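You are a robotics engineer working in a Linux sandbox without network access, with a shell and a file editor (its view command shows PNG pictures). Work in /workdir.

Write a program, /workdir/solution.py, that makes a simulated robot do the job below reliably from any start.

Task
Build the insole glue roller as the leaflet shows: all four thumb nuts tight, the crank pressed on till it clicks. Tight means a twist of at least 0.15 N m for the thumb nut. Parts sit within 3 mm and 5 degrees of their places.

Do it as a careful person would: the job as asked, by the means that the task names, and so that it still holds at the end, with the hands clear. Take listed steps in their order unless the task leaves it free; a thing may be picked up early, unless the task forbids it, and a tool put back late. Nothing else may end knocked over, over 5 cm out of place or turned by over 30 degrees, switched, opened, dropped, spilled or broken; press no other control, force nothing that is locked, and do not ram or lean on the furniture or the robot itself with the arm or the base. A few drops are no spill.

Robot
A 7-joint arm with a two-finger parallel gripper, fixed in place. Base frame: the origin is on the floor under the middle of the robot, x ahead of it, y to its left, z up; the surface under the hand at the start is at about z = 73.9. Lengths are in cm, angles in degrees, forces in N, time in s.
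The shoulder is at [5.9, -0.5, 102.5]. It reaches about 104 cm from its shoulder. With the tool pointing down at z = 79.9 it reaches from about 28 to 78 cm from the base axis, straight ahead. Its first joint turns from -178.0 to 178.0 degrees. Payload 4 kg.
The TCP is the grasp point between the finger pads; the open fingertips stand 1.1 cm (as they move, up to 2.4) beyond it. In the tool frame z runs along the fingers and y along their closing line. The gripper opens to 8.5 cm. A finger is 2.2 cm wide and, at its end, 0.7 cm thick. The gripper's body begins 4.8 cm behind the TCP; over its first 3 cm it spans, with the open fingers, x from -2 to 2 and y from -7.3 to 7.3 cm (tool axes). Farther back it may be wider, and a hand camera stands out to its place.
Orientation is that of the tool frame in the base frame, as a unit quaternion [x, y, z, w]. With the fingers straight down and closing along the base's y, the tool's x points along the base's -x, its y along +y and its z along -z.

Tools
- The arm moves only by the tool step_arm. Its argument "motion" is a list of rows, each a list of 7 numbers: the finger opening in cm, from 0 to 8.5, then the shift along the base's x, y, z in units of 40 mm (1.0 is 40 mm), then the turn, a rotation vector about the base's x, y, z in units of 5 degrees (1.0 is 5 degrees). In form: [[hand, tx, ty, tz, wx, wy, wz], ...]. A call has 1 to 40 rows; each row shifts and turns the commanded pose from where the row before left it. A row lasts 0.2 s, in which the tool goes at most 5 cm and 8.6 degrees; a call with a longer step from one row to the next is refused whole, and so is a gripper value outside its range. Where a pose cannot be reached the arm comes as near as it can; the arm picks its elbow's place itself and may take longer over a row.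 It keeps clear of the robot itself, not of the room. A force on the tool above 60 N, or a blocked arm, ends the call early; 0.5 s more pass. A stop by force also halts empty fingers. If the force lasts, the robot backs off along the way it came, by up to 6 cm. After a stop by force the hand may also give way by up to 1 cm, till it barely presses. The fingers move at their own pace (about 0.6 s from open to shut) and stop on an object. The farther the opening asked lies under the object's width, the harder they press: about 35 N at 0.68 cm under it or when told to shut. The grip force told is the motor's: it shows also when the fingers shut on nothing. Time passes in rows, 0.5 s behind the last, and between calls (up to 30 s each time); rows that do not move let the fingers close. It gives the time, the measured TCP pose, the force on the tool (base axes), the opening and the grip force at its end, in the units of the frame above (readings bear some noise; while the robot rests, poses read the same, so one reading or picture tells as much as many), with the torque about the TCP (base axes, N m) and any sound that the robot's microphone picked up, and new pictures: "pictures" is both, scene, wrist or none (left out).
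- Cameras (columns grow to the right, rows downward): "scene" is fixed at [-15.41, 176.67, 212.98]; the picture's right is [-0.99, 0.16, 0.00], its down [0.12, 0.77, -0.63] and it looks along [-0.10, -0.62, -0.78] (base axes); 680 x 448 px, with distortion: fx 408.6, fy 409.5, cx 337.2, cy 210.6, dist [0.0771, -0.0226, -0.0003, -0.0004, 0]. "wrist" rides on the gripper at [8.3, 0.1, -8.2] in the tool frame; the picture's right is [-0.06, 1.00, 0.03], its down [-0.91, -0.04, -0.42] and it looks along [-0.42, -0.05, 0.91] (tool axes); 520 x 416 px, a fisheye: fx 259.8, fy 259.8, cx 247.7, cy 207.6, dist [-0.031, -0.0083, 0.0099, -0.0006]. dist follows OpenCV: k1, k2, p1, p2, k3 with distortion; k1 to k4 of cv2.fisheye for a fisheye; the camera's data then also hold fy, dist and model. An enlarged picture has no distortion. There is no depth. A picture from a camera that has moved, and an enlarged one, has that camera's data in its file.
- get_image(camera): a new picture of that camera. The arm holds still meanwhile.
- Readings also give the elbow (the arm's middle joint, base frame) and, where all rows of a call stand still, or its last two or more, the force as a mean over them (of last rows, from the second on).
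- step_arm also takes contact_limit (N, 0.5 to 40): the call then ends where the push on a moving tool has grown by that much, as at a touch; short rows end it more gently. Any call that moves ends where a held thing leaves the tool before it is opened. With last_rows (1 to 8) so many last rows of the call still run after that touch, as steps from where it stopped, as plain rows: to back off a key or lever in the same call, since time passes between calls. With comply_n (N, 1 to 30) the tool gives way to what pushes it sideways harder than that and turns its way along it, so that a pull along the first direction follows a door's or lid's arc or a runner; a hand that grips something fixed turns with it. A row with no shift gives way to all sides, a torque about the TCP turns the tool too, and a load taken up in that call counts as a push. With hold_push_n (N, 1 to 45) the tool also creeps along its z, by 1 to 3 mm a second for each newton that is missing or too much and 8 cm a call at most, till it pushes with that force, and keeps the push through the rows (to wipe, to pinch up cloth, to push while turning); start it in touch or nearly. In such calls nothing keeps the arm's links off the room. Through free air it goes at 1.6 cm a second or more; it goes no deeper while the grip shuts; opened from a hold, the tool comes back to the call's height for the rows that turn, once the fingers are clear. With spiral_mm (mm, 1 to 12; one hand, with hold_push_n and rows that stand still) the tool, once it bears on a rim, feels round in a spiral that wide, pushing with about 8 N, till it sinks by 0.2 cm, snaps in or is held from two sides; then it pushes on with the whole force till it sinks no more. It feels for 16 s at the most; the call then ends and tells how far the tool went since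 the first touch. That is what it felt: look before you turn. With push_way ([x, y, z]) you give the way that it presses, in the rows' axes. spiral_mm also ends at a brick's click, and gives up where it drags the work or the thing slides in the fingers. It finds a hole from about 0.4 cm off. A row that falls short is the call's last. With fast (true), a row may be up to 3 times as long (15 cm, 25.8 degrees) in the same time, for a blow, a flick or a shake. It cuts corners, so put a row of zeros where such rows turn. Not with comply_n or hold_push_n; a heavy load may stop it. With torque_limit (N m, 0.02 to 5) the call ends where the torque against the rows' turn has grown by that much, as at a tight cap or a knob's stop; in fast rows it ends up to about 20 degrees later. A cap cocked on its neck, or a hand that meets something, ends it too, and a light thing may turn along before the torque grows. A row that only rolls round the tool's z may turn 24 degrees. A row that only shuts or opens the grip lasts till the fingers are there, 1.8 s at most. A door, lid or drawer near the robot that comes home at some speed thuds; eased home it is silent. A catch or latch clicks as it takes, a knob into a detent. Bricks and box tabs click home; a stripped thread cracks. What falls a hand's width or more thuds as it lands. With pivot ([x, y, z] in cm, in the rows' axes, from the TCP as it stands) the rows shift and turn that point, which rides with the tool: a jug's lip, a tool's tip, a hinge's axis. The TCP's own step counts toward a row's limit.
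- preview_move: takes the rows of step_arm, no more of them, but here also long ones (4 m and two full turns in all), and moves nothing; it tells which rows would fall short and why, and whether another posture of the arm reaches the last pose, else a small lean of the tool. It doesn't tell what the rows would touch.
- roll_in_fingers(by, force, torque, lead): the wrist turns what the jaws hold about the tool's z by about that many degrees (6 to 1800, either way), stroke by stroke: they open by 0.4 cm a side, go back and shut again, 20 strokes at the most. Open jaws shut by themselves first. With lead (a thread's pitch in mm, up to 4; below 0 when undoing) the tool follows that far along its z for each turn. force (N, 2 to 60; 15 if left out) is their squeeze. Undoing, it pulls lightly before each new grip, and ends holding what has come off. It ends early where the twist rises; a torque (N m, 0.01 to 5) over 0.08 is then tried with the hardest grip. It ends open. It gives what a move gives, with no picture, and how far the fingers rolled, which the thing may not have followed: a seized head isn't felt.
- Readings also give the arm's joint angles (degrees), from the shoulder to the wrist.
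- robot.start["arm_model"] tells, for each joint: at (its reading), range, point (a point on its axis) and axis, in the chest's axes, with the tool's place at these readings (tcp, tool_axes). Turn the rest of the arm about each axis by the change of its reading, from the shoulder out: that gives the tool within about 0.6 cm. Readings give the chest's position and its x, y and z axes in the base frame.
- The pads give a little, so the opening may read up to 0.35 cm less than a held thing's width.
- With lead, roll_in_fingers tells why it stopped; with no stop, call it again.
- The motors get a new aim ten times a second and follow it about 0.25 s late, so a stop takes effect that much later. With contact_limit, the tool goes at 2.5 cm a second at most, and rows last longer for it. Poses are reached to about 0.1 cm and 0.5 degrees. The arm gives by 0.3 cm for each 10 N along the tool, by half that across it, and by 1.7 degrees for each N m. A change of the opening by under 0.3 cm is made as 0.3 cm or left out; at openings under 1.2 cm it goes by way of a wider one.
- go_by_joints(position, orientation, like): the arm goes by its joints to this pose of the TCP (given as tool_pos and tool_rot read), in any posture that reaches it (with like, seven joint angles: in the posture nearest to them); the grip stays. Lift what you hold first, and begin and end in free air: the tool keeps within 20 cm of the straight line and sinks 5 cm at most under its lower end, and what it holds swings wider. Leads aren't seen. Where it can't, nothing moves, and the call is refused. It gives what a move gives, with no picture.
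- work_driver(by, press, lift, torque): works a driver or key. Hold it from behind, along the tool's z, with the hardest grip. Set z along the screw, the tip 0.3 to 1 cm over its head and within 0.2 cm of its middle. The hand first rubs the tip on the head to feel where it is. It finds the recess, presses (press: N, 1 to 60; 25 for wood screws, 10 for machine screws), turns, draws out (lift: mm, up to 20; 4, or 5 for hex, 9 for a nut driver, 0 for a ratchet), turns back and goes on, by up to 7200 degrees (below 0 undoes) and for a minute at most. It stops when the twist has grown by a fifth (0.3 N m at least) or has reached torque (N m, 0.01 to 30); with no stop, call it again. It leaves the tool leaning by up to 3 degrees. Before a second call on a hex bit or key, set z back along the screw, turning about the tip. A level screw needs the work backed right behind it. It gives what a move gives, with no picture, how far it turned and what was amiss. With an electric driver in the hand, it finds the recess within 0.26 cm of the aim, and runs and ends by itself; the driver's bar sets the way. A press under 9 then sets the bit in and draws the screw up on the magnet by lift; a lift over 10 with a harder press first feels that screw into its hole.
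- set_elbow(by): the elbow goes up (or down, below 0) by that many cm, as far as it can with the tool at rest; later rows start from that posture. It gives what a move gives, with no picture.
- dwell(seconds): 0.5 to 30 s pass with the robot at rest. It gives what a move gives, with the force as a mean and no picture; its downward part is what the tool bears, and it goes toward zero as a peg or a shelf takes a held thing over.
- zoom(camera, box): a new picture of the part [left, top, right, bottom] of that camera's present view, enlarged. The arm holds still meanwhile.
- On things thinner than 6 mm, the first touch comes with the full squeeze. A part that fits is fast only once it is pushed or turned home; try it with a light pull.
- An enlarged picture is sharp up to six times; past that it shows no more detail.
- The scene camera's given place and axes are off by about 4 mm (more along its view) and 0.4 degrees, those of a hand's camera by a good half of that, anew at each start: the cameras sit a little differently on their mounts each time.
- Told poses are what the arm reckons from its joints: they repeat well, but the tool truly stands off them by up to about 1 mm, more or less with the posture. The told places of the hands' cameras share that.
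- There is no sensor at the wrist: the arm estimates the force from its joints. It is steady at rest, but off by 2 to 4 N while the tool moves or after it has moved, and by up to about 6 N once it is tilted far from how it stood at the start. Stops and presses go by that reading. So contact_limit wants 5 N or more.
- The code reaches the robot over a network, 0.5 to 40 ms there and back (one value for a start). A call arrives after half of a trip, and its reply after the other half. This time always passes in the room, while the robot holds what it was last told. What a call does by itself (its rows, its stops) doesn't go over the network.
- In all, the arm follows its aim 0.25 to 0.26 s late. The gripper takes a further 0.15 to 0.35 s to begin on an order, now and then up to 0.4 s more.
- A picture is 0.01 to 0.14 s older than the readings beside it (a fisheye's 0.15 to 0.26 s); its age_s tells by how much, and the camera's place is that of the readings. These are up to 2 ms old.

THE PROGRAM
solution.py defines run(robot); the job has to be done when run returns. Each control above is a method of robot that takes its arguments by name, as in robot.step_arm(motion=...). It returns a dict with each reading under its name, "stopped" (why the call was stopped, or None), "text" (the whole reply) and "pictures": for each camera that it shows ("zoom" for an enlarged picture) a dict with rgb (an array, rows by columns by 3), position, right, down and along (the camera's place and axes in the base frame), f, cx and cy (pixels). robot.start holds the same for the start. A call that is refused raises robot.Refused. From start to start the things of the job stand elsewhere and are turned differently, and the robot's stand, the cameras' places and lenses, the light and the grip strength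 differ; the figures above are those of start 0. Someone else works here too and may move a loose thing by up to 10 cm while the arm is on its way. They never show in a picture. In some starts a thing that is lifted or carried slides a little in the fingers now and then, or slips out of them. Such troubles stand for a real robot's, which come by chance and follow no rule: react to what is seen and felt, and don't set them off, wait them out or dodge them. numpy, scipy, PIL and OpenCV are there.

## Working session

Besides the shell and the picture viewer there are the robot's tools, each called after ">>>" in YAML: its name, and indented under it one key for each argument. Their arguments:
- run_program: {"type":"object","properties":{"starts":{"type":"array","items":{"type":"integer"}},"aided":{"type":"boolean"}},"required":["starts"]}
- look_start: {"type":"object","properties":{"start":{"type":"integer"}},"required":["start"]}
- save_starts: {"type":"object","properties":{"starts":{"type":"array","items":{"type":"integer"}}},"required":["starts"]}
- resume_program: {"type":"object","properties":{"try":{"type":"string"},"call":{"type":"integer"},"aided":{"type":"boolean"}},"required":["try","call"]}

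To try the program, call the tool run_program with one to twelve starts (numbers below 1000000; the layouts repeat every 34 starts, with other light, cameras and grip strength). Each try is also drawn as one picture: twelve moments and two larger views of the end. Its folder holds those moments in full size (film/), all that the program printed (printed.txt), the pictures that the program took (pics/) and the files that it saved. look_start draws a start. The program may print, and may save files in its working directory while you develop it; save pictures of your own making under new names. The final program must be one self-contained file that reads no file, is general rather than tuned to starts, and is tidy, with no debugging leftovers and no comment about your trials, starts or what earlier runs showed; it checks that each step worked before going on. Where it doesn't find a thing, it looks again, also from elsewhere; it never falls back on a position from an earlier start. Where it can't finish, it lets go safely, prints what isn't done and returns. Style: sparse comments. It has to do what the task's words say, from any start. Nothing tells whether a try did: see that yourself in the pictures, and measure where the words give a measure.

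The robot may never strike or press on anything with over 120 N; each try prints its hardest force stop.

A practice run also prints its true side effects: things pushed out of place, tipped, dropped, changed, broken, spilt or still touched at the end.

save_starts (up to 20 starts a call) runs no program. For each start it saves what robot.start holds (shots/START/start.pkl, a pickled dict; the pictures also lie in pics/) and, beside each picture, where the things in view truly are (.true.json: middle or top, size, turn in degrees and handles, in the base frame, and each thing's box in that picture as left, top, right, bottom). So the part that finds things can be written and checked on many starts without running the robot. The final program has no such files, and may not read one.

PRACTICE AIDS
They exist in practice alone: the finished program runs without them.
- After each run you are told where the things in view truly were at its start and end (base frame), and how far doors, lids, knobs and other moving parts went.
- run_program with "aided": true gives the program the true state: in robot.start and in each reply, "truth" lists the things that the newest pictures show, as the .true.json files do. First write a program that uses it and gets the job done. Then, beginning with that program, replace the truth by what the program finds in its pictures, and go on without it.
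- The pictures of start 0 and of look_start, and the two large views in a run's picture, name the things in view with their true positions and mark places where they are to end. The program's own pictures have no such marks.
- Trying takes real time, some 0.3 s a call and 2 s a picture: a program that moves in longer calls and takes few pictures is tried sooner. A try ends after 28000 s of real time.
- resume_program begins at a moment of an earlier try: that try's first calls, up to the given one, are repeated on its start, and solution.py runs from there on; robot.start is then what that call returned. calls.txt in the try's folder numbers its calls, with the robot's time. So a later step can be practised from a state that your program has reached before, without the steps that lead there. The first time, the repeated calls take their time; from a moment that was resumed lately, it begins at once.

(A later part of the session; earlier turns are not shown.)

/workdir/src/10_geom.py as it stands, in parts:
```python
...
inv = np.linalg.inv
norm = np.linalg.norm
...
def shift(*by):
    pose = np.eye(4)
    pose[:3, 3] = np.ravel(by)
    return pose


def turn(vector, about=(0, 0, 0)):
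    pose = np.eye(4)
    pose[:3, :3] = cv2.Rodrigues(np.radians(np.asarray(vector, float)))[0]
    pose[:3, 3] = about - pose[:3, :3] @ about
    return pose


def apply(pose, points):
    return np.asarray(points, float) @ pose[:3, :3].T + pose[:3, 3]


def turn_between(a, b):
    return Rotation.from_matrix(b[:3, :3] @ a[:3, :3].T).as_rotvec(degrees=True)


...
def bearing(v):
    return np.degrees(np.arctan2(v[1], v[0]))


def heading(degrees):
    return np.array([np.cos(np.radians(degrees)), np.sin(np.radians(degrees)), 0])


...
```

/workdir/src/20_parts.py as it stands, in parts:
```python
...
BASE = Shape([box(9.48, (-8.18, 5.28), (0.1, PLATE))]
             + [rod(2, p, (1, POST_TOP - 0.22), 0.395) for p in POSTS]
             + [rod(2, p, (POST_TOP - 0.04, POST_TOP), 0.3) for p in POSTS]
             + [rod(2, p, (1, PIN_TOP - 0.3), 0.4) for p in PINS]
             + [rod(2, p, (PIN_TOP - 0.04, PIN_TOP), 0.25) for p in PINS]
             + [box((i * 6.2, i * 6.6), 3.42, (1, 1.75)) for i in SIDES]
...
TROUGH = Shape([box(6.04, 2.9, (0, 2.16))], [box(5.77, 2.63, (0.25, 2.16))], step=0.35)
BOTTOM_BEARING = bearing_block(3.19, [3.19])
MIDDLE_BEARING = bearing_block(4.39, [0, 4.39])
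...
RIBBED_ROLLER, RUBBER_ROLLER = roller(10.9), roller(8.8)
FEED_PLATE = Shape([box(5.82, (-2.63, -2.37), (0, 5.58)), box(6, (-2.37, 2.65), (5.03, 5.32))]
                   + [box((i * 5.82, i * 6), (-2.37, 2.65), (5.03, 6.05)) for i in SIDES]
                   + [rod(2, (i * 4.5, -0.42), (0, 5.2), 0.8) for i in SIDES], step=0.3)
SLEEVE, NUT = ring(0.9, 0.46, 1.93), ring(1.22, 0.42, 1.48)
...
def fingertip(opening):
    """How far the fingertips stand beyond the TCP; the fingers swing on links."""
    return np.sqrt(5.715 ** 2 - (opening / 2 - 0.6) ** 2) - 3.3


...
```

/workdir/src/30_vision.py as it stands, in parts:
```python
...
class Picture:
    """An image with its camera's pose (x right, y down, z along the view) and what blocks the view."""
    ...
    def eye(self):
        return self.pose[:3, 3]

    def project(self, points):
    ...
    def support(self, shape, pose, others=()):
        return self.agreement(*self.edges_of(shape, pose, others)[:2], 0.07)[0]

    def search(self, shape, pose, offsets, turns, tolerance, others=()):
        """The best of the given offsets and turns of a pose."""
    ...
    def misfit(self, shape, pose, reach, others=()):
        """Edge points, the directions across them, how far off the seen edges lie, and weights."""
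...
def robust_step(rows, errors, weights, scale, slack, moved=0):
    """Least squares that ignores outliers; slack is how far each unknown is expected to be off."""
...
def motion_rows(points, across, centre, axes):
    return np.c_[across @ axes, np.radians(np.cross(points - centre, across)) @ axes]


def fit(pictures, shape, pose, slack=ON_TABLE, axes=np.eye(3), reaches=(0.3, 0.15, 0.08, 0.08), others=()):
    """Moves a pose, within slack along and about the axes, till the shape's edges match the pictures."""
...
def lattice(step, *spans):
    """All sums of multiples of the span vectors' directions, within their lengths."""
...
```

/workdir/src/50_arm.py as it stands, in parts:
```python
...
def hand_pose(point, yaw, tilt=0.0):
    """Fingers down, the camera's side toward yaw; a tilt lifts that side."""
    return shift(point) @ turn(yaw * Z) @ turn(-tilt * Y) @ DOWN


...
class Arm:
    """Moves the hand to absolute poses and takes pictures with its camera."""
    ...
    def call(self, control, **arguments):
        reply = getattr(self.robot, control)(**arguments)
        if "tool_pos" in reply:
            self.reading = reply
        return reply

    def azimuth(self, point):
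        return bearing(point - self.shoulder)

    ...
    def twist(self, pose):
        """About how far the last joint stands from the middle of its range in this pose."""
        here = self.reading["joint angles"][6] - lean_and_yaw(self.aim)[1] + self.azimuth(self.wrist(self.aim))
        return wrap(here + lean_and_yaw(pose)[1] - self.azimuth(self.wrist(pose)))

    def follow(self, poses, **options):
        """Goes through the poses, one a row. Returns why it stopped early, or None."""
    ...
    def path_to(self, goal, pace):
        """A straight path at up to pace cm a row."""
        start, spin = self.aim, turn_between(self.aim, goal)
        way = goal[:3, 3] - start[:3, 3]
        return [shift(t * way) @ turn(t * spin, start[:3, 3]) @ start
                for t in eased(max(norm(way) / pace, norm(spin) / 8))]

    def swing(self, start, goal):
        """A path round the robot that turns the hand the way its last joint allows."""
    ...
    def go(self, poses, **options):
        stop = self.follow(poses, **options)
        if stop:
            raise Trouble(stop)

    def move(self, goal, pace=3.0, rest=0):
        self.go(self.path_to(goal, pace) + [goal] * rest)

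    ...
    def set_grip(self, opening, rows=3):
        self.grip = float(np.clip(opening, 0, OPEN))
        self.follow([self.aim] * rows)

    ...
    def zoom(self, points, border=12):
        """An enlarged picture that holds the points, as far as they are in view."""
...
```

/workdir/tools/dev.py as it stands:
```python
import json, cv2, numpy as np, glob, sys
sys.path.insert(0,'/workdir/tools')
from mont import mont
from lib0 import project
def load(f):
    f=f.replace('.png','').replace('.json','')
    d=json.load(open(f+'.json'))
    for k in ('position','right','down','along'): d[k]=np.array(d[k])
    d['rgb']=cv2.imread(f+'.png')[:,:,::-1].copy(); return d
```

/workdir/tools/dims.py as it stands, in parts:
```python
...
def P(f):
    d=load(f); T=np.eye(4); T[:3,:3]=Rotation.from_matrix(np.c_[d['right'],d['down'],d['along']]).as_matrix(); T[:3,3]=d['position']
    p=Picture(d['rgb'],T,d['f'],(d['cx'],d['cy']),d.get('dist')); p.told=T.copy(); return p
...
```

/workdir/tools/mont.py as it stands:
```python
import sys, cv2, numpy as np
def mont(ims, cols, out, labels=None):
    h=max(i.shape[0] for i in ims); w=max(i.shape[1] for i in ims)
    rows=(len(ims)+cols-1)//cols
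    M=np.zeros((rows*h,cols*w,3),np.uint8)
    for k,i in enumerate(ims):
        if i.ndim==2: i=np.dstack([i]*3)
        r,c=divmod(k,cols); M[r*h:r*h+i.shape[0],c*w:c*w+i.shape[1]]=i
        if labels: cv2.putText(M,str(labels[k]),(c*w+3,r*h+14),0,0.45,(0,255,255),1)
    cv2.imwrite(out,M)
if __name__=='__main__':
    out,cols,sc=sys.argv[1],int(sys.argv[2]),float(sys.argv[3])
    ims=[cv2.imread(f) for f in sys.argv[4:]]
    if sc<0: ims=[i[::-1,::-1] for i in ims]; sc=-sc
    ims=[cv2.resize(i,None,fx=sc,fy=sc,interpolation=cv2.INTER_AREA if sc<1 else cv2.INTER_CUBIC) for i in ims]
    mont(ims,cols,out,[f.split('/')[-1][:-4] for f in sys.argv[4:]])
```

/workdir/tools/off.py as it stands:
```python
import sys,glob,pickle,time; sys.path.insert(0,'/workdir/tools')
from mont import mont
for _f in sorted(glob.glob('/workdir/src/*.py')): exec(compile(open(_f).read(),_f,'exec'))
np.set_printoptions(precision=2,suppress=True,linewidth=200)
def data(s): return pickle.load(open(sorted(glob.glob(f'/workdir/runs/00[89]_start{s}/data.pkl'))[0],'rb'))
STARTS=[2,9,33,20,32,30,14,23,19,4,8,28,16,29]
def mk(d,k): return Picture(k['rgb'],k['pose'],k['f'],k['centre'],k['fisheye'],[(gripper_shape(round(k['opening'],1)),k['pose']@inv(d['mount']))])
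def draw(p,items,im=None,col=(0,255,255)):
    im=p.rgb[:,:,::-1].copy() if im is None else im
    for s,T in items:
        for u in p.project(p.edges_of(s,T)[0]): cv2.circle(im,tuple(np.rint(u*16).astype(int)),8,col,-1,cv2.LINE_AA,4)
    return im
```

View /workdir/tmp/a.png

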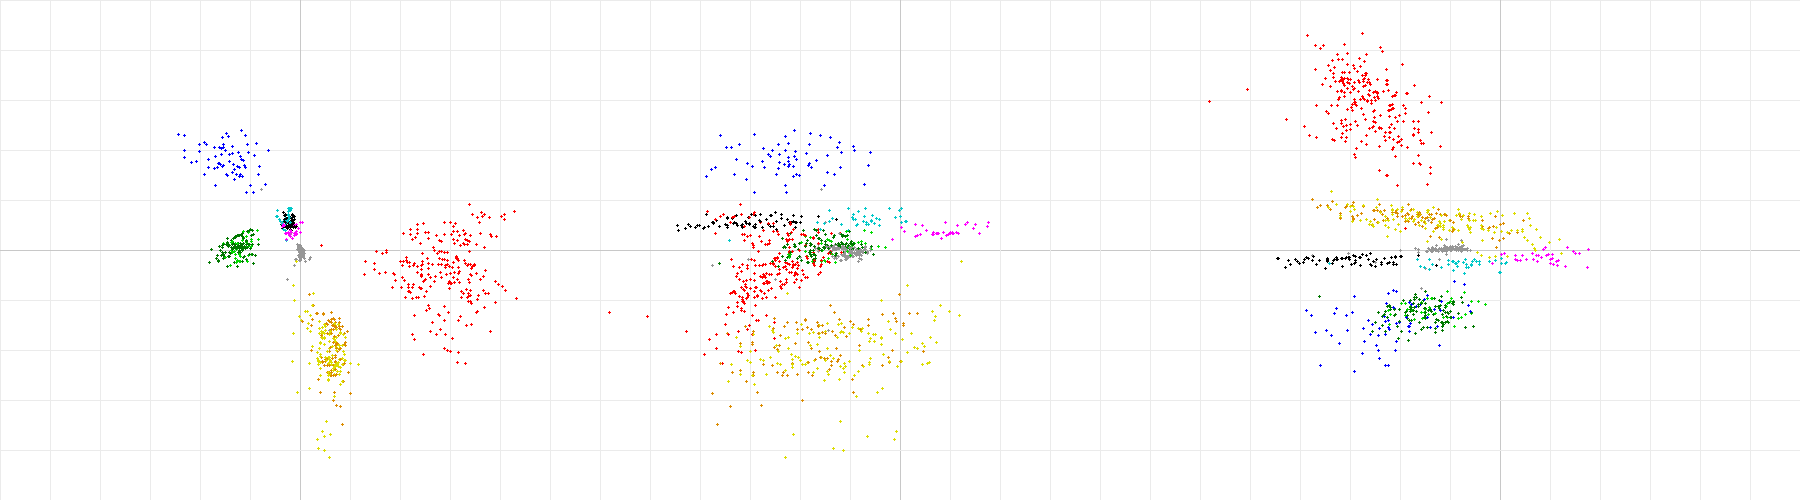

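```bash
cd /workdir && cat > tmp/mech0.py <<'E'
np.set_printoptions(precision=2,suppress=True,linewidth=200)
def calibrate(pictures, pose):
    told, change, moved = [p.pose for p in pictures], np.eye(4), np.zeros(10)
    for reach in (0.8, 0.6, 0.4, 0.25, 0.15, 0.1, 0.08, 0.08):
        rows, errors, weights = [], [], []
        for p in pictures:
            points, across, error, weight = p.misfit(BASE, pose, reach)
            rows.append(np.c_[-motion_rows(points, across, p.eye, p.pose[:3, :3]), motion_rows(points, across, pose[:3, 3], np.eye(3))[:, [0, 1, 2, 5]]])
            errors.append(error); weights.append(weight)
        step = robust_step(np.vstack(rows), np.concatenate(errors), np.concatenate(weights), reach / 2, [.3,.3,.01,.3,.3,.3,1,1,1,3], moved)
        moved += step
        change = change @ shift(step[:3]) @ turn(step[3:6])
        pose = shift(step[6:9]) @ turn(step[9] * Z, pose[:3, 3]) @ pose
        for p, t in zip(pictures, told): p.pose = t @ change
    return change, pose
def d6(a,b): return np.r_[(inv(a)@b)[:3,3],turn_between(np.eye(4),inv(a)@b)]
def run(robot):
    import pickle
    arm=Arm(robot); z0=73.9
    at=lambda x,y,a,z=0:shift(x,y,z0+z)@turn(a*Z)
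    B=at(56.6,-3.3,-176)@shift(0,1.45,0)
    def to(T,rest=2): arm.go(arm.swing(arm.aim,T)+[T]*rest)
    def high(T,h): return shift(0,0,z0+h-T[2,3])@T
    az=arm.azimuth(B[:3,3]); ps=[]
    for ph in (135,45,-45,-135):
        to(hand_pose(apply(B,(0,0,24))+2*heading(az+ph),az+ph),3); ps.append(arm.zoom(apply(B,np.vstack(BASE.corners))))
    ch,B=calibrate(ps,B); arm.mount=arm.mount@ch
    print('cal',d6(np.eye(4),ch),B[:3,3],[round(p.support(BASE,B),2) for p in ps])
    arm.grip=0; yb=bearing(B[:3,0])+180
    to(hand_pose(apply(B,(0,0,21)),yb)); arm.move(hand_pose(apply(B,(0,0,4.8)),yb),rest=3)
    arm.follow(arm.path_to(shift(0,0,-1.6)@arm.aim,.12),contact_limit=6); r=arm.call('dwell',seconds=.5)
    dz=r['tool_pos'][2]-3.99-B[2,3]; B=shift(0,0,dz)@B; arm.mount=shift(0,0,-dz)@arm.mount; z0=B[2,3]; print('dz',dz,z0)
    arm.move(hand_pose(apply(B,(0,0,21)),yb))
    pickle.dump((B,arm.mount,arm.told_mount),open('/workdir/tmp/cal0.pkl','wb'))
    def job(name,shape,P,seat,yaw,width,tipz,entry,drop=0.0,squeeze=.5,flip=True,gap=.4):
        G=hand_pose((0,0,tipz+fingertip(width)),yaw)
        pts=np.vstack(shape.corners)
        G=min((G,turn(180*Z)@G),key=lambda g:max(abs(arm.twist(P@g)),0 if flip else abs(arm.twist(B0[0]@seat@g))))
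        if flip: seat=min((seat,seat@turn(180*Z)),key=lambda s:abs(arm.twist(B0[0]@s@G)))
        arm.grip=min(8.5,width+2)
        to(high(P@G,22),0); arm.move(shift(0,0,7)@P@G,rest=3)
        p=arm.zoom(apply(P,pts),25); P1=p.search(shape,P,lattice(.15,X,Y),[0*Z] if shape in(SLEEVE,NUT) else [a*Z for a in(-4,-2,0,2,4)],.2)[1]
        P1=fit([p],shape,P1,(5,5,0,0,0,0 if shape in(SLEEVE,NUT) else 60)); print(name,'seen',d6(P,P1)[[0,1,5]],round(p.support(shape,P1),2),end=' '); P=P1
        arm.move(P@G,2,2); arm.set_grip(width-squeeze,6); print('open',arm.opening,arm.reading['gripper_force'],end=' ')
        H=inv(arm.pose)@P
        top=17-shape.low[2]+G[2,3]
        arm.move(high(arm.aim,top+1)); to(high(B0[0]@seat@G,top),3)
        if entry<15: arm.move(high(B0[0]@seat@G,entry+1-shape.low[2]+G[2,3]),2,3)
        print('F',arm.force)
        p=arm.zoom(apply(arm.pose@H,pts),15); Q=fit([p],shape,arm.pose@H,(.3,.1,.3,1,5,1),arm.pose[:3,:3]); print('   inhand',d6(H@inv(H),inv(arm.pose)@Q@inv(H)),round(p.support(shape,Q),2),end=' ')
        p=arm.zoom(apply(B0[0],np.vstack(BASE.corners))); B1=fit([p],BASE,B0[0],others=[(shape,Q)]+[(s,B0[0]@t) for s,t in done]); print('base',d6(B0[0],B1)[[0,1,5]]); B0[0]=B1
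        goal=B1@seat@inv(H)
        arm.move(high(goal,arm.aim[2,3]-z0),1,2)
        st=arm.follow(arm.path_to(shift(0,0,drop if drop else -.3)@goal,.5),contact_limit=7)
        print('   stop',st,'left',round(arm.pose[2,3]-goal[2,3],2),arm.force,'t',arm.reading['time_s'],arm.reading['text'].split('\n')[-1][:80])
        if name=='nut': return
        arm.set_grip(width+gap,6); print('   open',arm.force,end=' '); done.append((shape,seat))
        print(arm.follow(arm.path_to(high(arm.aim,21),2)))
    B0=[B]; done=[]
    def tr(name,P):
        to(hand_pose(P[:3,3]+26*Z,arm.azimuth(P[:3,3])),2)
        t=min((t for t in arm.call('get_image',camera='wrist')['truth'] if t['name']==name),key=lambda t:norm(t['centre']-P[:3,3]))
        return at(*t['centre'][:2],t['yaw'])
    job('trough',TROUGH,tr('glue trough',at(40.8,12.4,-51)),shift(0,0,1.45),0,5.8,.7,1.75)
    job('bb',BOTTOM_BEARING,at(34.2,0,177),shift(7.8,0,1.45),90,1.78,2.0,15.6)
    job('bb',BOTTOM_BEARING,at(46.5,-46.6,95),shift(-7.8,0,1.45),90,1.78,2.3,15.6)
    job('rib',RIBBED_ROLLER,at(56.7,27.4,-93.5,3)@shift(-1.05,0,0),shift(0,0,4.6),0,4.38,-.7,4.7-1.7,flip=False,squeeze=.7)
    job('feed',FEED_PLATE,at(42,-2.6,-90),shift(0,-5.18,1.45),0,5.28,4.5,4.3,drop=.5,flip=False)
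    job('mb',MIDDLE_BEARING,at(45.4,-19.9,43),shift(7.8,0,4.65),90,1.78,2.8,15.6)
    job('mb',MIDDLE_BEARING,at(77.7,-25.2,[t for t in robot.start['truth'] if t['name']=='middle bearing' and t['centre'][0]>70][0]['yaw']),shift(-7.8,0,4.65),90,1.78,2.8,15.6)
E
python - <<'E'
import pickle,json,glob,numpy as np
for s in range(34):
    t=json.load(open(f'/workdir/shots/{s}/pics/000_scene.true.json'))
    t=t if isinstance(t,list) else t.get('things',t)
    r=sorted([(round(np.hypot(x['centre'][0]-6,x['centre'][1])),x['name'].split()[-1][:6]) for x in t])[::-1]
    b=[x for x in t if 'base' in x['name']][0]; az=np.degrees(np.arctan2(b['centre'][1],b['centre'][0]-6))
    print(s,'base r',round(np.hypot(b['centre'][0]-6,b['centre'][1])),'crankdir',round((b['yaw']-az+180)%360-180),' '.join(f'{a}{n}' for a,n in r if a>66))
E
```

```text
0 base r 51 crankdir -172 77sleeve 76bearin 68sleeve
1 base r 62 crankdir -177 77cover 76sleeve 75sleeve 71roller
2 base r 57 crankdir -118 73roller 72sleeve 71plate 68cover 67bearin
3 base r 51 crankdir -88 75sleeve 68cover 67sleeve
4 base r 56 crankdir -22 78cover 72roller
5 base r 46 crankdir -67 75cover 73bearin 68sleeve 68bearin
6 base r 52 crankdir -95 77bearin
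7 base r 39 crankdir -89 71sleeve
8 base r 46 crankdir -76 76bearin 73bearin
9 base r 54 crankdir -111 78trough 77bearin 72bearin 71roller 67sleeve
10 base r 65 crankdir -85 75sleeve 73bearin 71roller
11 base r 52 crankdir -59 67bearin
12 base r 51 crankdir -107 67cover
13 base r 57 crankdir -121 76cover 75roller 69bearin 68sleeve 68roller
14 base r 57 crankdir 90 80bearin 76cover 71roller 70sleeve 70bearin 69bearin
15 base r 50 crankdir -108 70roller 68sleeve
16 base r 46 crankdir -99 67roller
17 base r 59 crankdir -142 80bearin 78bearin 75cover 72roller 68sleeve 68cover
18 base r 45 crankdir -102 70cover
19 base r 55 crankdir 14 81cover 68sleeve
20 base r 52 crankdir -103 84sleeve 69bearin
21 base r 69 crankdir -88 79sleeve 75roller 74bearin 69base 68sleeve 68roller 67bearin
22 base r 55 crankdir -38 67roller
23 base r 63 crankdir -80 82bearin 78roller 73bearin 70roller 70cover 69sleeve 67sleeve
24 base r 56 crankdir 152 
25 base r 48 crankdir -17 76sleeve 70roller
26 base r 58 crankdir 44 67roller
27 base r 44 crankdir -180 
28 base r 49 crankdir -106 72roller
29 base r 59 crankdir 60 71roller 69bearin
30 base r 61 crankdir -18 75cover 72sleeve
31 base r 49 crankdir 15 71sleeve 68cover
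32 base r 59 crankdir -12 85bearin 72roller 69cover
33 base r 61 crankdir -67 71roller 67sleeve 67bearin
```

```bash
cd /workdir && sed -i '$ d' tmp/mech0.py && cat src/*.py tmp/mech0.py > solution.py
```

```text
(no output)
```

>>> run_program:
  starts: [0]
  aided: true

```text
start 0: the program crashed; ended at 155 s after 73 calls; force stops 1, the hardest at 86 N; side effects: gr base is still touched; picture: runs/010_start0/film.png
truly, at the start (base frame, cm): glue roller base middle [56.6, -3.3, 81.7], turned -176.0 degrees; glue trough middle [40.8, 12.4, 75.0], turned -51.0 degrees; bottom bearing middle [34.2, 0.0, 75.5], turned 177.0 degrees; bottom bearing middle [46.5, -46.6, 75.5], turned 95.0 degrees; ribbed roller middle [56.7, 27.4, 76.9], turned 176.0 degrees; feed plate middle [42.0, -2.6, 76.9], turned -90.0 degrees; middle bearing middle [77.7, -25.2, 76.1], turned -19.0 degrees; middle bearing middle [45.4, -19.9, 76.1], turned 43.0 degrees; rubber roller middle [64.5, 28.0, 76.9], turned -4.0 degrees; bearing cover middle [57.0, -39.4, 74.7], turned -131.0 degrees; bearing cover middle [52.3, -19.0, 74.7], turned -16.0 degrees; buffer sleeve middle [65.1, -27.8, 74.9], turned 56.0 degrees; buffer sleeve middle [72.8, -14.9, 74.9], turned 66.0 degrees; buffer sleeve middle [40.8, -26.3, 74.9], turned -174.0 degrees; buffer sleeve middle [71.5, -40.9, 74.9], turned 152.0 degrees; top bridge middle [42.5, 31.1, 74.4], turned -139.0 degrees
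truly, at the end (base frame, cm): glue roller base middle [56.6, -3.3, 81.7], turned -176.0 degrees; glue trough middle [56.7, -4.8, 76.6], turned 4.0 degrees; bottom bearing middle [48.8, -5.2, 77.1], turned 4.0 degrees; bottom bearing middle [64.4, -4.3, 77.1], turned 4.0 degrees; ribbed roller middle [55.6, -4.8, 78.6], turned 94.0 degrees; feed plate middle [42.0, -2.6, 76.9], turned -90.0 degrees; middle bearing middle [77.7, -25.2, 76.1], turned -19.0 degrees; middle bearing middle [45.4, -19.9, 76.1], turned 43.0 degrees; rubber roller middle [64.5, 28.0, 76.9], turned -4.0 degrees; bearing cover middle [57.0, -39.4, 74.7], turned -131.0 degrees; bearing cover middle [52.3, -19.0, 74.7], turned -16.0 degrees; buffer sleeve middle [72.8, -14.9, 74.9], turned 66.0 degrees; buffer sleeve middle [40.8, -26.3, 74.9], turned -174.0 degrees; top bridge middle [42.5, 31.1, 74.4], turned -139.0 degrees; thumb nut middle [62.2, -16.4, 74.6], turned 90.0 degrees; thumb nut middle [55.9, -30.3, 74.6], turned 17.0 degrees
the tool changed by as much as was asked; the com
   open [-1.1 -1.1  1.5] None
bb seen [-0.02 -0.    0.28] 0.92 open 1.8 20.8 F [-0.7  0.6 -1.5]
   inhand [-0.04  0.01  0.09 -0.04 -0.08 -0.33] 0.96 base [ 0.02 -0.02  0.17]
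   stop stopped in row 34: the force on the tool changed by as much as was asked; the commanded pose now lies on the row's line, as far along as the tool got left 0.14 [-0.6  1.4 -1.8] t 85.2 stopped in row 34: the force on the tool changed by as much as was asked; the co
   open [-0.9  3.4 -0.1] None
bb seen [-0.02 -0.07 -0.04] 0.93 open 1.8 20.9 F [-0.4  1.8 -1.5]
   inhand [-0.06  0.01  0.07  0.15  0.31 -0.28] 0.96 base [-0.05  0.02 -0.09]
   stop stopped in row 33: the force on the tool changed by as much as was asked; the commanded pose now lies on the row's line, as far along as the tool got left 1.07 [ 0.   0.  -1.7] t 115.0 stopped in row 33: the force on the tool changed by as much as was asked; the co
   open [ 0.4 -0.5  1.4] None
rib seen [-0.09 -0.06  0.33] 0.68 open 4.41 34.1 F [ 0.2  1.  -1.2]
   inhand [-0.06 -0.05  0.05 -0.   -0.85  0.03] 0.75 base [ 0.03 -0.02 -0.13]
   stop stopped in row 6: the force on the tool changed by as much as was asked; the commanded pose now lies on the row's line, as far along as the tool got left 0.14 [-1.1  1.2 -2.3] t 143.1 stopped in row 6: the force on the tool changed by as much as was asked; the com
   open [-0.6  1.4  0.2] None
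feed seen [-0.02  0.02 -0.02] 0.81 Traceback (most recent call last):
  File "<frozen runpy>", line 203, in _run_module_as_main
  File "<frozen runpy>", line 88, in _run_code
  File "solution.py", line 664, in run
    job('feed',FEED_PLATE,at(42,-2.6,-90),shift(0,-5.18,1.45),0,5.28,4.5,4.3,drop=.5,flip=False)
    ~~~^^^^^^^^^^^^^^^^^^^^^^^^^^^^^^^^^^^^^^^^^^^^^^^^^^^^^^^^^^^^^^^^^^^^^^^^^^^^^^^^^^^^^^^^^
  File "solution.py", line 640, in job
    arm.move(P@G,2,2); arm.set_grip(width-squeeze,6); print('open',arm.opening,arm.reading['gripper_force'],end=' ')
    ~~~~~~~~^^^^^^^^^
  File "solution.py", line 566, in move
    self.go(self.path_to(goal, pace) + [goal] * rest)
    ~~~~~~~^^^^^^^^^^^^^^^^^^^^^^^^^^^^^^^^^^^^^^^^^^
  File "solution.py", line 563, in go
    raise Trouble(stop)
<run_path>.Trouble: stopped in row 5: the force on the tool passed its limit at 86 N (the readings are from after the stop); the commanded pose is now the measured one
```

```bash
cd /workdir && head -5 runs/010_start0/printed.txt | cut -c1-250; ls runs/010_start0/pics/*zoom.png | tr '\n' ' ' | sed 's/runs.010_start0.pics.//g'; python tools/mont.py tmp/a.png 4 0.8 $(ls runs/010_start0/pics/*zoom.png | sed -n '5,16p')
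```

```text
cal [-0.03  0.32  0.    0.11  0.14  0.08] [56.68 -4.78 73.94] [np.float32(0.85), np.float32(0.81), np.float32(0.82), np.float32(0.84)]
dz -0.025153566047947606 73.91000000000001
trough seen [-0.03  0.09  0.21] 0.85 open 5.8 19.7 F [-0.8  0.1  2.1]
   inhand [-0.02  0.03  0.05  0.02 -0.01 -0.11] 0.79 base [-0.   -0.01 -0.05]
   stop stopped in row 6: the force on the tool changed by as much as was asked; the commanded pose now lies on the row's line, as far along as the tool got left 0.17 [-0.9 -1.   1.9] t 53.1 stopped in row 6: the force on the tool changed by as much 
002_zoom.png 005_zoom.png 007_zoom.png 010_zoom.png 024_zoom.png 032_zoom.png 033_zoom.png 042_zoom.png 049_zoom.png 050_zoom.png 059_zoom.png 066_zoom.png 067_zoom.png 076_zoom.png 084_zoom.png 085_zoom.png 093_zoom.png 
```

View /workdir/tmp/a.png

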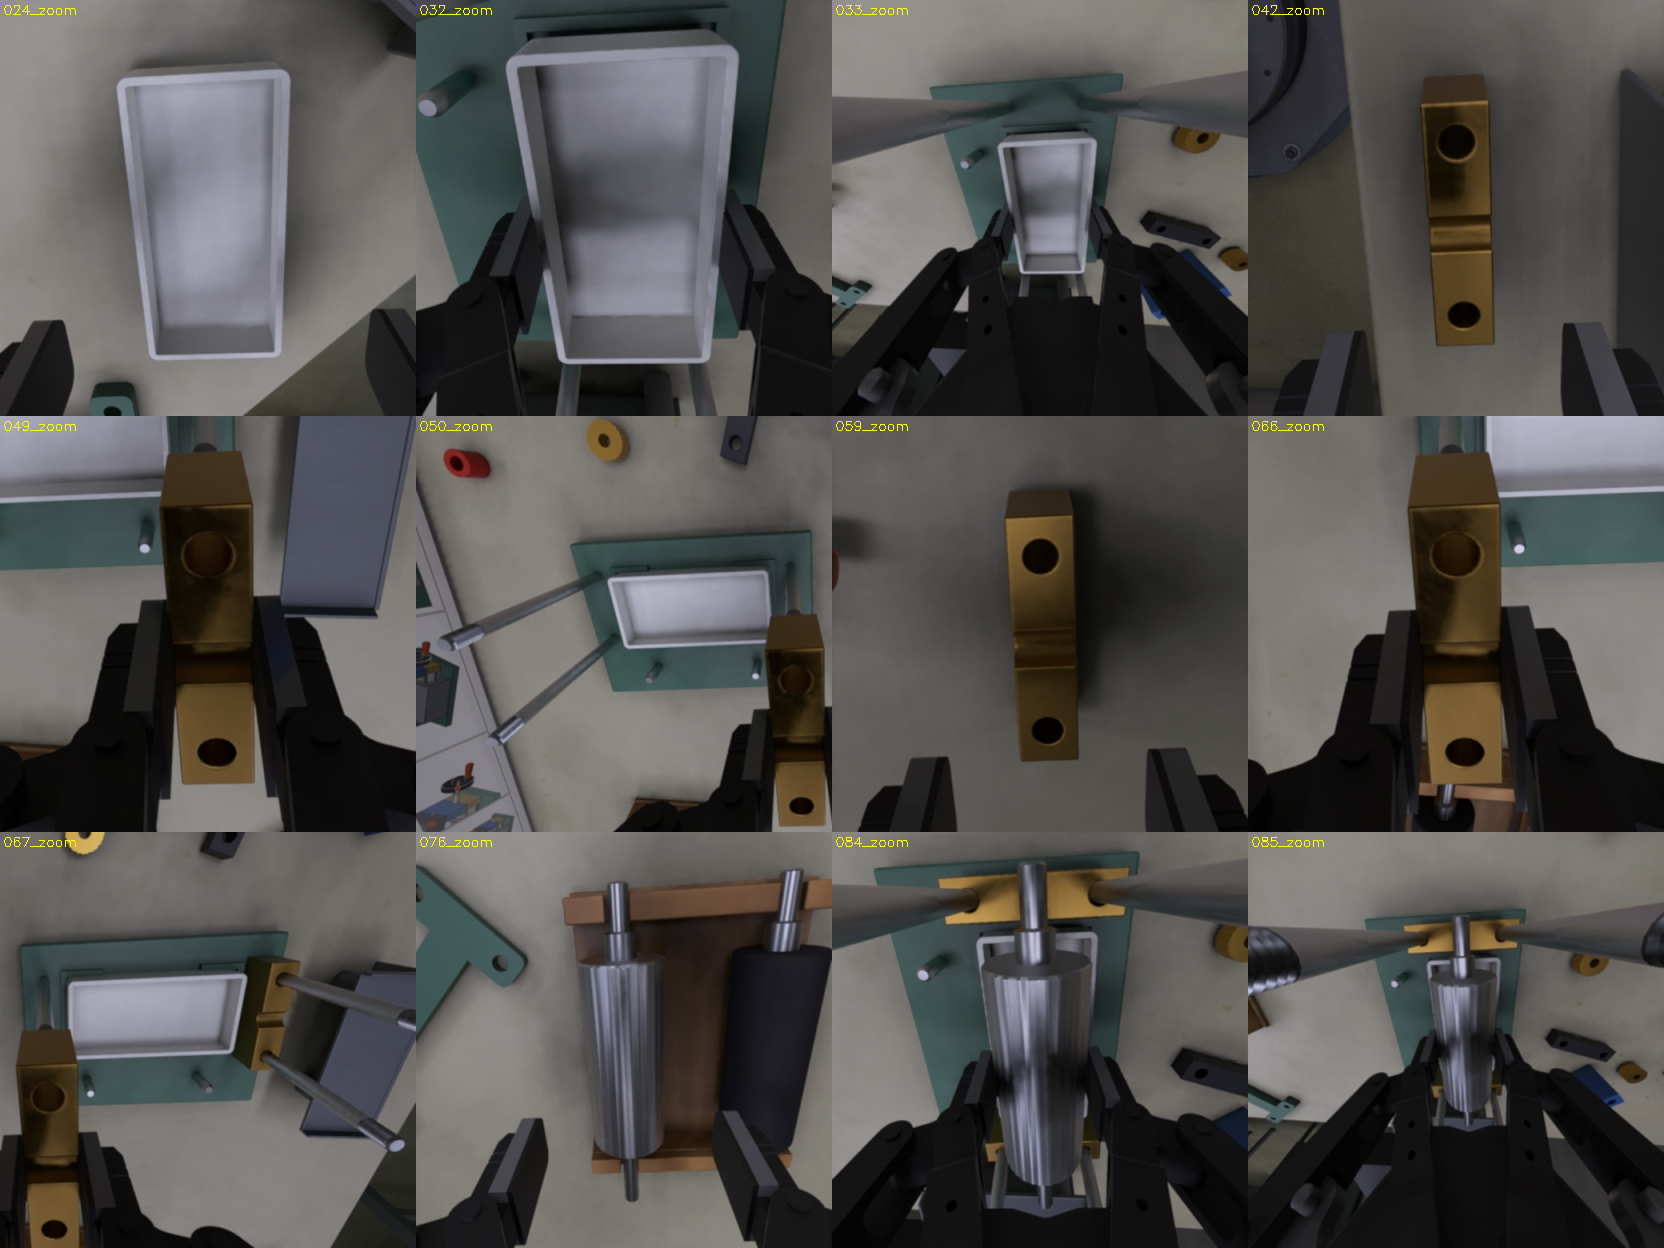

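```bash
cd /workdir
cat >> tools/off.py <<'E'
def wide(d,k,f=300,n=520):
    p=mk(d,k); r,c=np.indices((n,n)); ray=np.dstack([(c-n/2)/f,(r-n/2)/f,np.ones((n,n))])
    m=p.project(apply(p.pose,ray)).astype(np.float32)
    return Picture(cv2.remap(p.rgb,m,None,cv2.INTER_CUBIC),p.pose,f,(n/2,n/2),None,p.blockers)
E
cat > tmp/v1.py <<'E'
exec(open('tools/off.py').read())
ims=[]
for s in (2,33,14,9,20,4):
    d=data(s); ims.append(wide(d,d['survey'][5]).rgb[:400,:,::-1])
mont(ims,3,'tmp/a.png')
E
python tmp/v1.py; cat tmp/leaf.py | head -30
```

```text
exec(open('tools/off.py').read())
import dims
from dev import load
def ray(f,uv):
    p=load(f); uv=np.array(uv,float); return p['position'],p['along']+np.outer((uv[:,0]-p['cx'])/p['f'],p['right'])+np.outer((uv[:,1]-p['cy'])/p['f'],p['down'])
o1,d1=ray('runs/004_start0/pics/001_zoom',[(373,416),(460,194),(245,32),(107,254)])
o2,d2=ray('runs/004_start0/pics/007_zoom',np.array([(1131,738),(737,741),(739,1027),(1140,1020)])-[680,520])
for a,b in zip(d1,d2):
    t=np.linalg.lstsq(np.c_[a,-b],o2-o1,rcond=None)[0]; print(o1+t[0]*a,o2+t[1]*b)
# rectify leaflets of the surveyed starts onto one reference view
ref=cv2.imread('runs/004_start0/pics/007_zoom.png'); H0=cv2.getPerspectiveTransform(np.float32([(1131,738),(737,741),(739,1027),(1140,1020)])-np.float32([680,520]),np.float32([(0,330),(400,330),(400,0),(0,0)]))
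ref=cv2.warpPerspective(ref,H0,(400,330)); sift=cv2.SIFT_create(contrastThreshold=.02); k0,e0=sift.detectAndCompute(ref,None); ims=[ref]
for s in STARTS:
    d=data(s); p=mk(d,d['survey'][5]); A=(p.pose@turn([35,0,0]))[:3,:3]
    u,v=np.meshgrid(np.arange(-500,500)/500,np.arange(-350,450)/500)
    im=cv2.remap(p.rgb[:,:,::-1],p.project(p.eye+np.stack([u,v,1+0*u],-1)@A.T).astype(np.float32),None,cv2.INTER_CUBIC)
    k1,e1=sift.detectAndCompute(im,None); m=[a for a,b in cv2.BFMatcher().knnMatch(e0,e1,2) if a.distance<.85*b.distance]
    H,inl=cv2.findHomography(np.float32([k1[a.trainIdx].pt for a in m]),np.float32([k0[a.queryIdx].pt for a in m]),cv2.RANSAC,3)
    ims.append(cv2.warpPerspective(im,H,(400,330)))
mont(ims,5,'tmp/b.png',[0]+STARTS)
```

View /workdir/tmp/a.png

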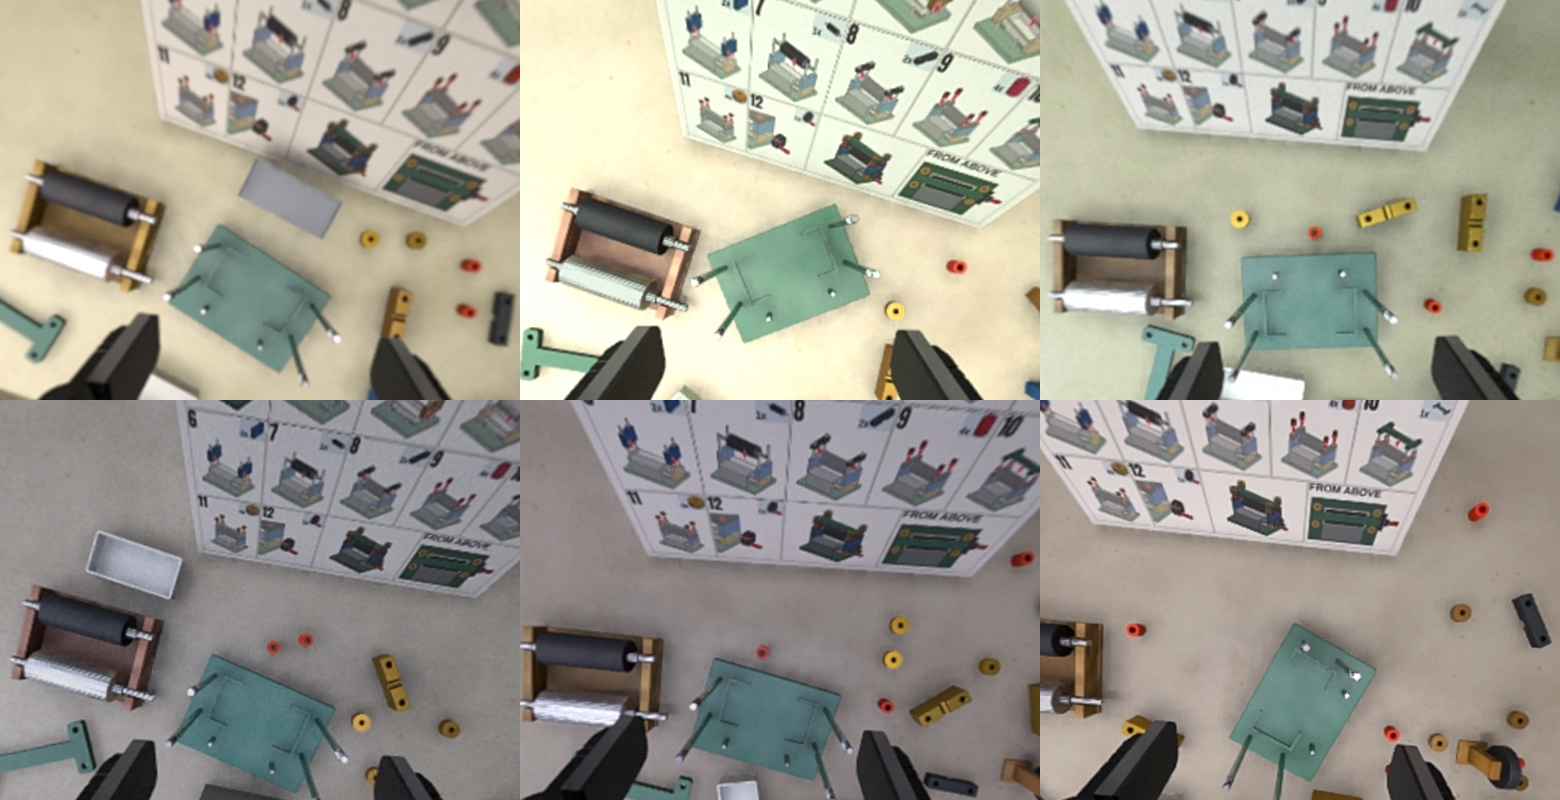

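```bash
cd /workdir && cat > tmp/v1.py <<'E'
exec(open('tools/off.py').read())
import dims
p=dims.P('runs/004_start0/pics/007_zoom'); p.pose=p.pose@shift(0,.3,0)@turn([.12,.1,.15])
def ground(p,uv,z):
    r=np.c_[(np.array(uv,float)-p.centre)/p.f,np.ones(len(uv))]@p.pose[:3,:3].T; return p.eye+r*((z-p.eye[2])/r[:,2:])
uv=np.array([(1131,738),(737,741),(739,1027),(1140,1020)])-[680,520]
g=ground(p,uv[:2],73.9); print(g,norm(g[0]-g[1]))
ims=[]
def rect(p,g,lean=27):
    T=shift(g.mean(0))@turn(bearing(g[1]-g[0])*Z)@turn(-lean*X)
    r,c=np.indices((360,500)); pts=np.dstack([(c-250)/10,0*c,(340-r)/10])
    ims.append(cv2.remap(p.rgb[:,:,::-1],p.project(apply(T,pts)).astype(np.float32),None,cv2.INTER_CUBIC))
rect(p,g); rect(p,g,30)
for s,uv in ((14,[(97,128),(385,151)]),(20,[(128,157),(455,175)]),(4,[(55,124),(358,156)]),(33,[(168,140),(458,228)])):
    d=data(s); q=wide(d,d['survey'][5]); g=ground(q,uv,d['B'][2,3]); print(norm(g[0]-g[1])); rect(mk(d,d['survey'][5]),g,30)
mont(ims,3,'tmp/a.png')
E
python tmp/v1.py
```

```text
[[ 81.421  27.302  73.9  ]
 [ 78.439 -17.927  73.9  ]] 45.32714174000654
40.41354900870999
45.7755451315102
41.94315616594485
42.70257363037415
```

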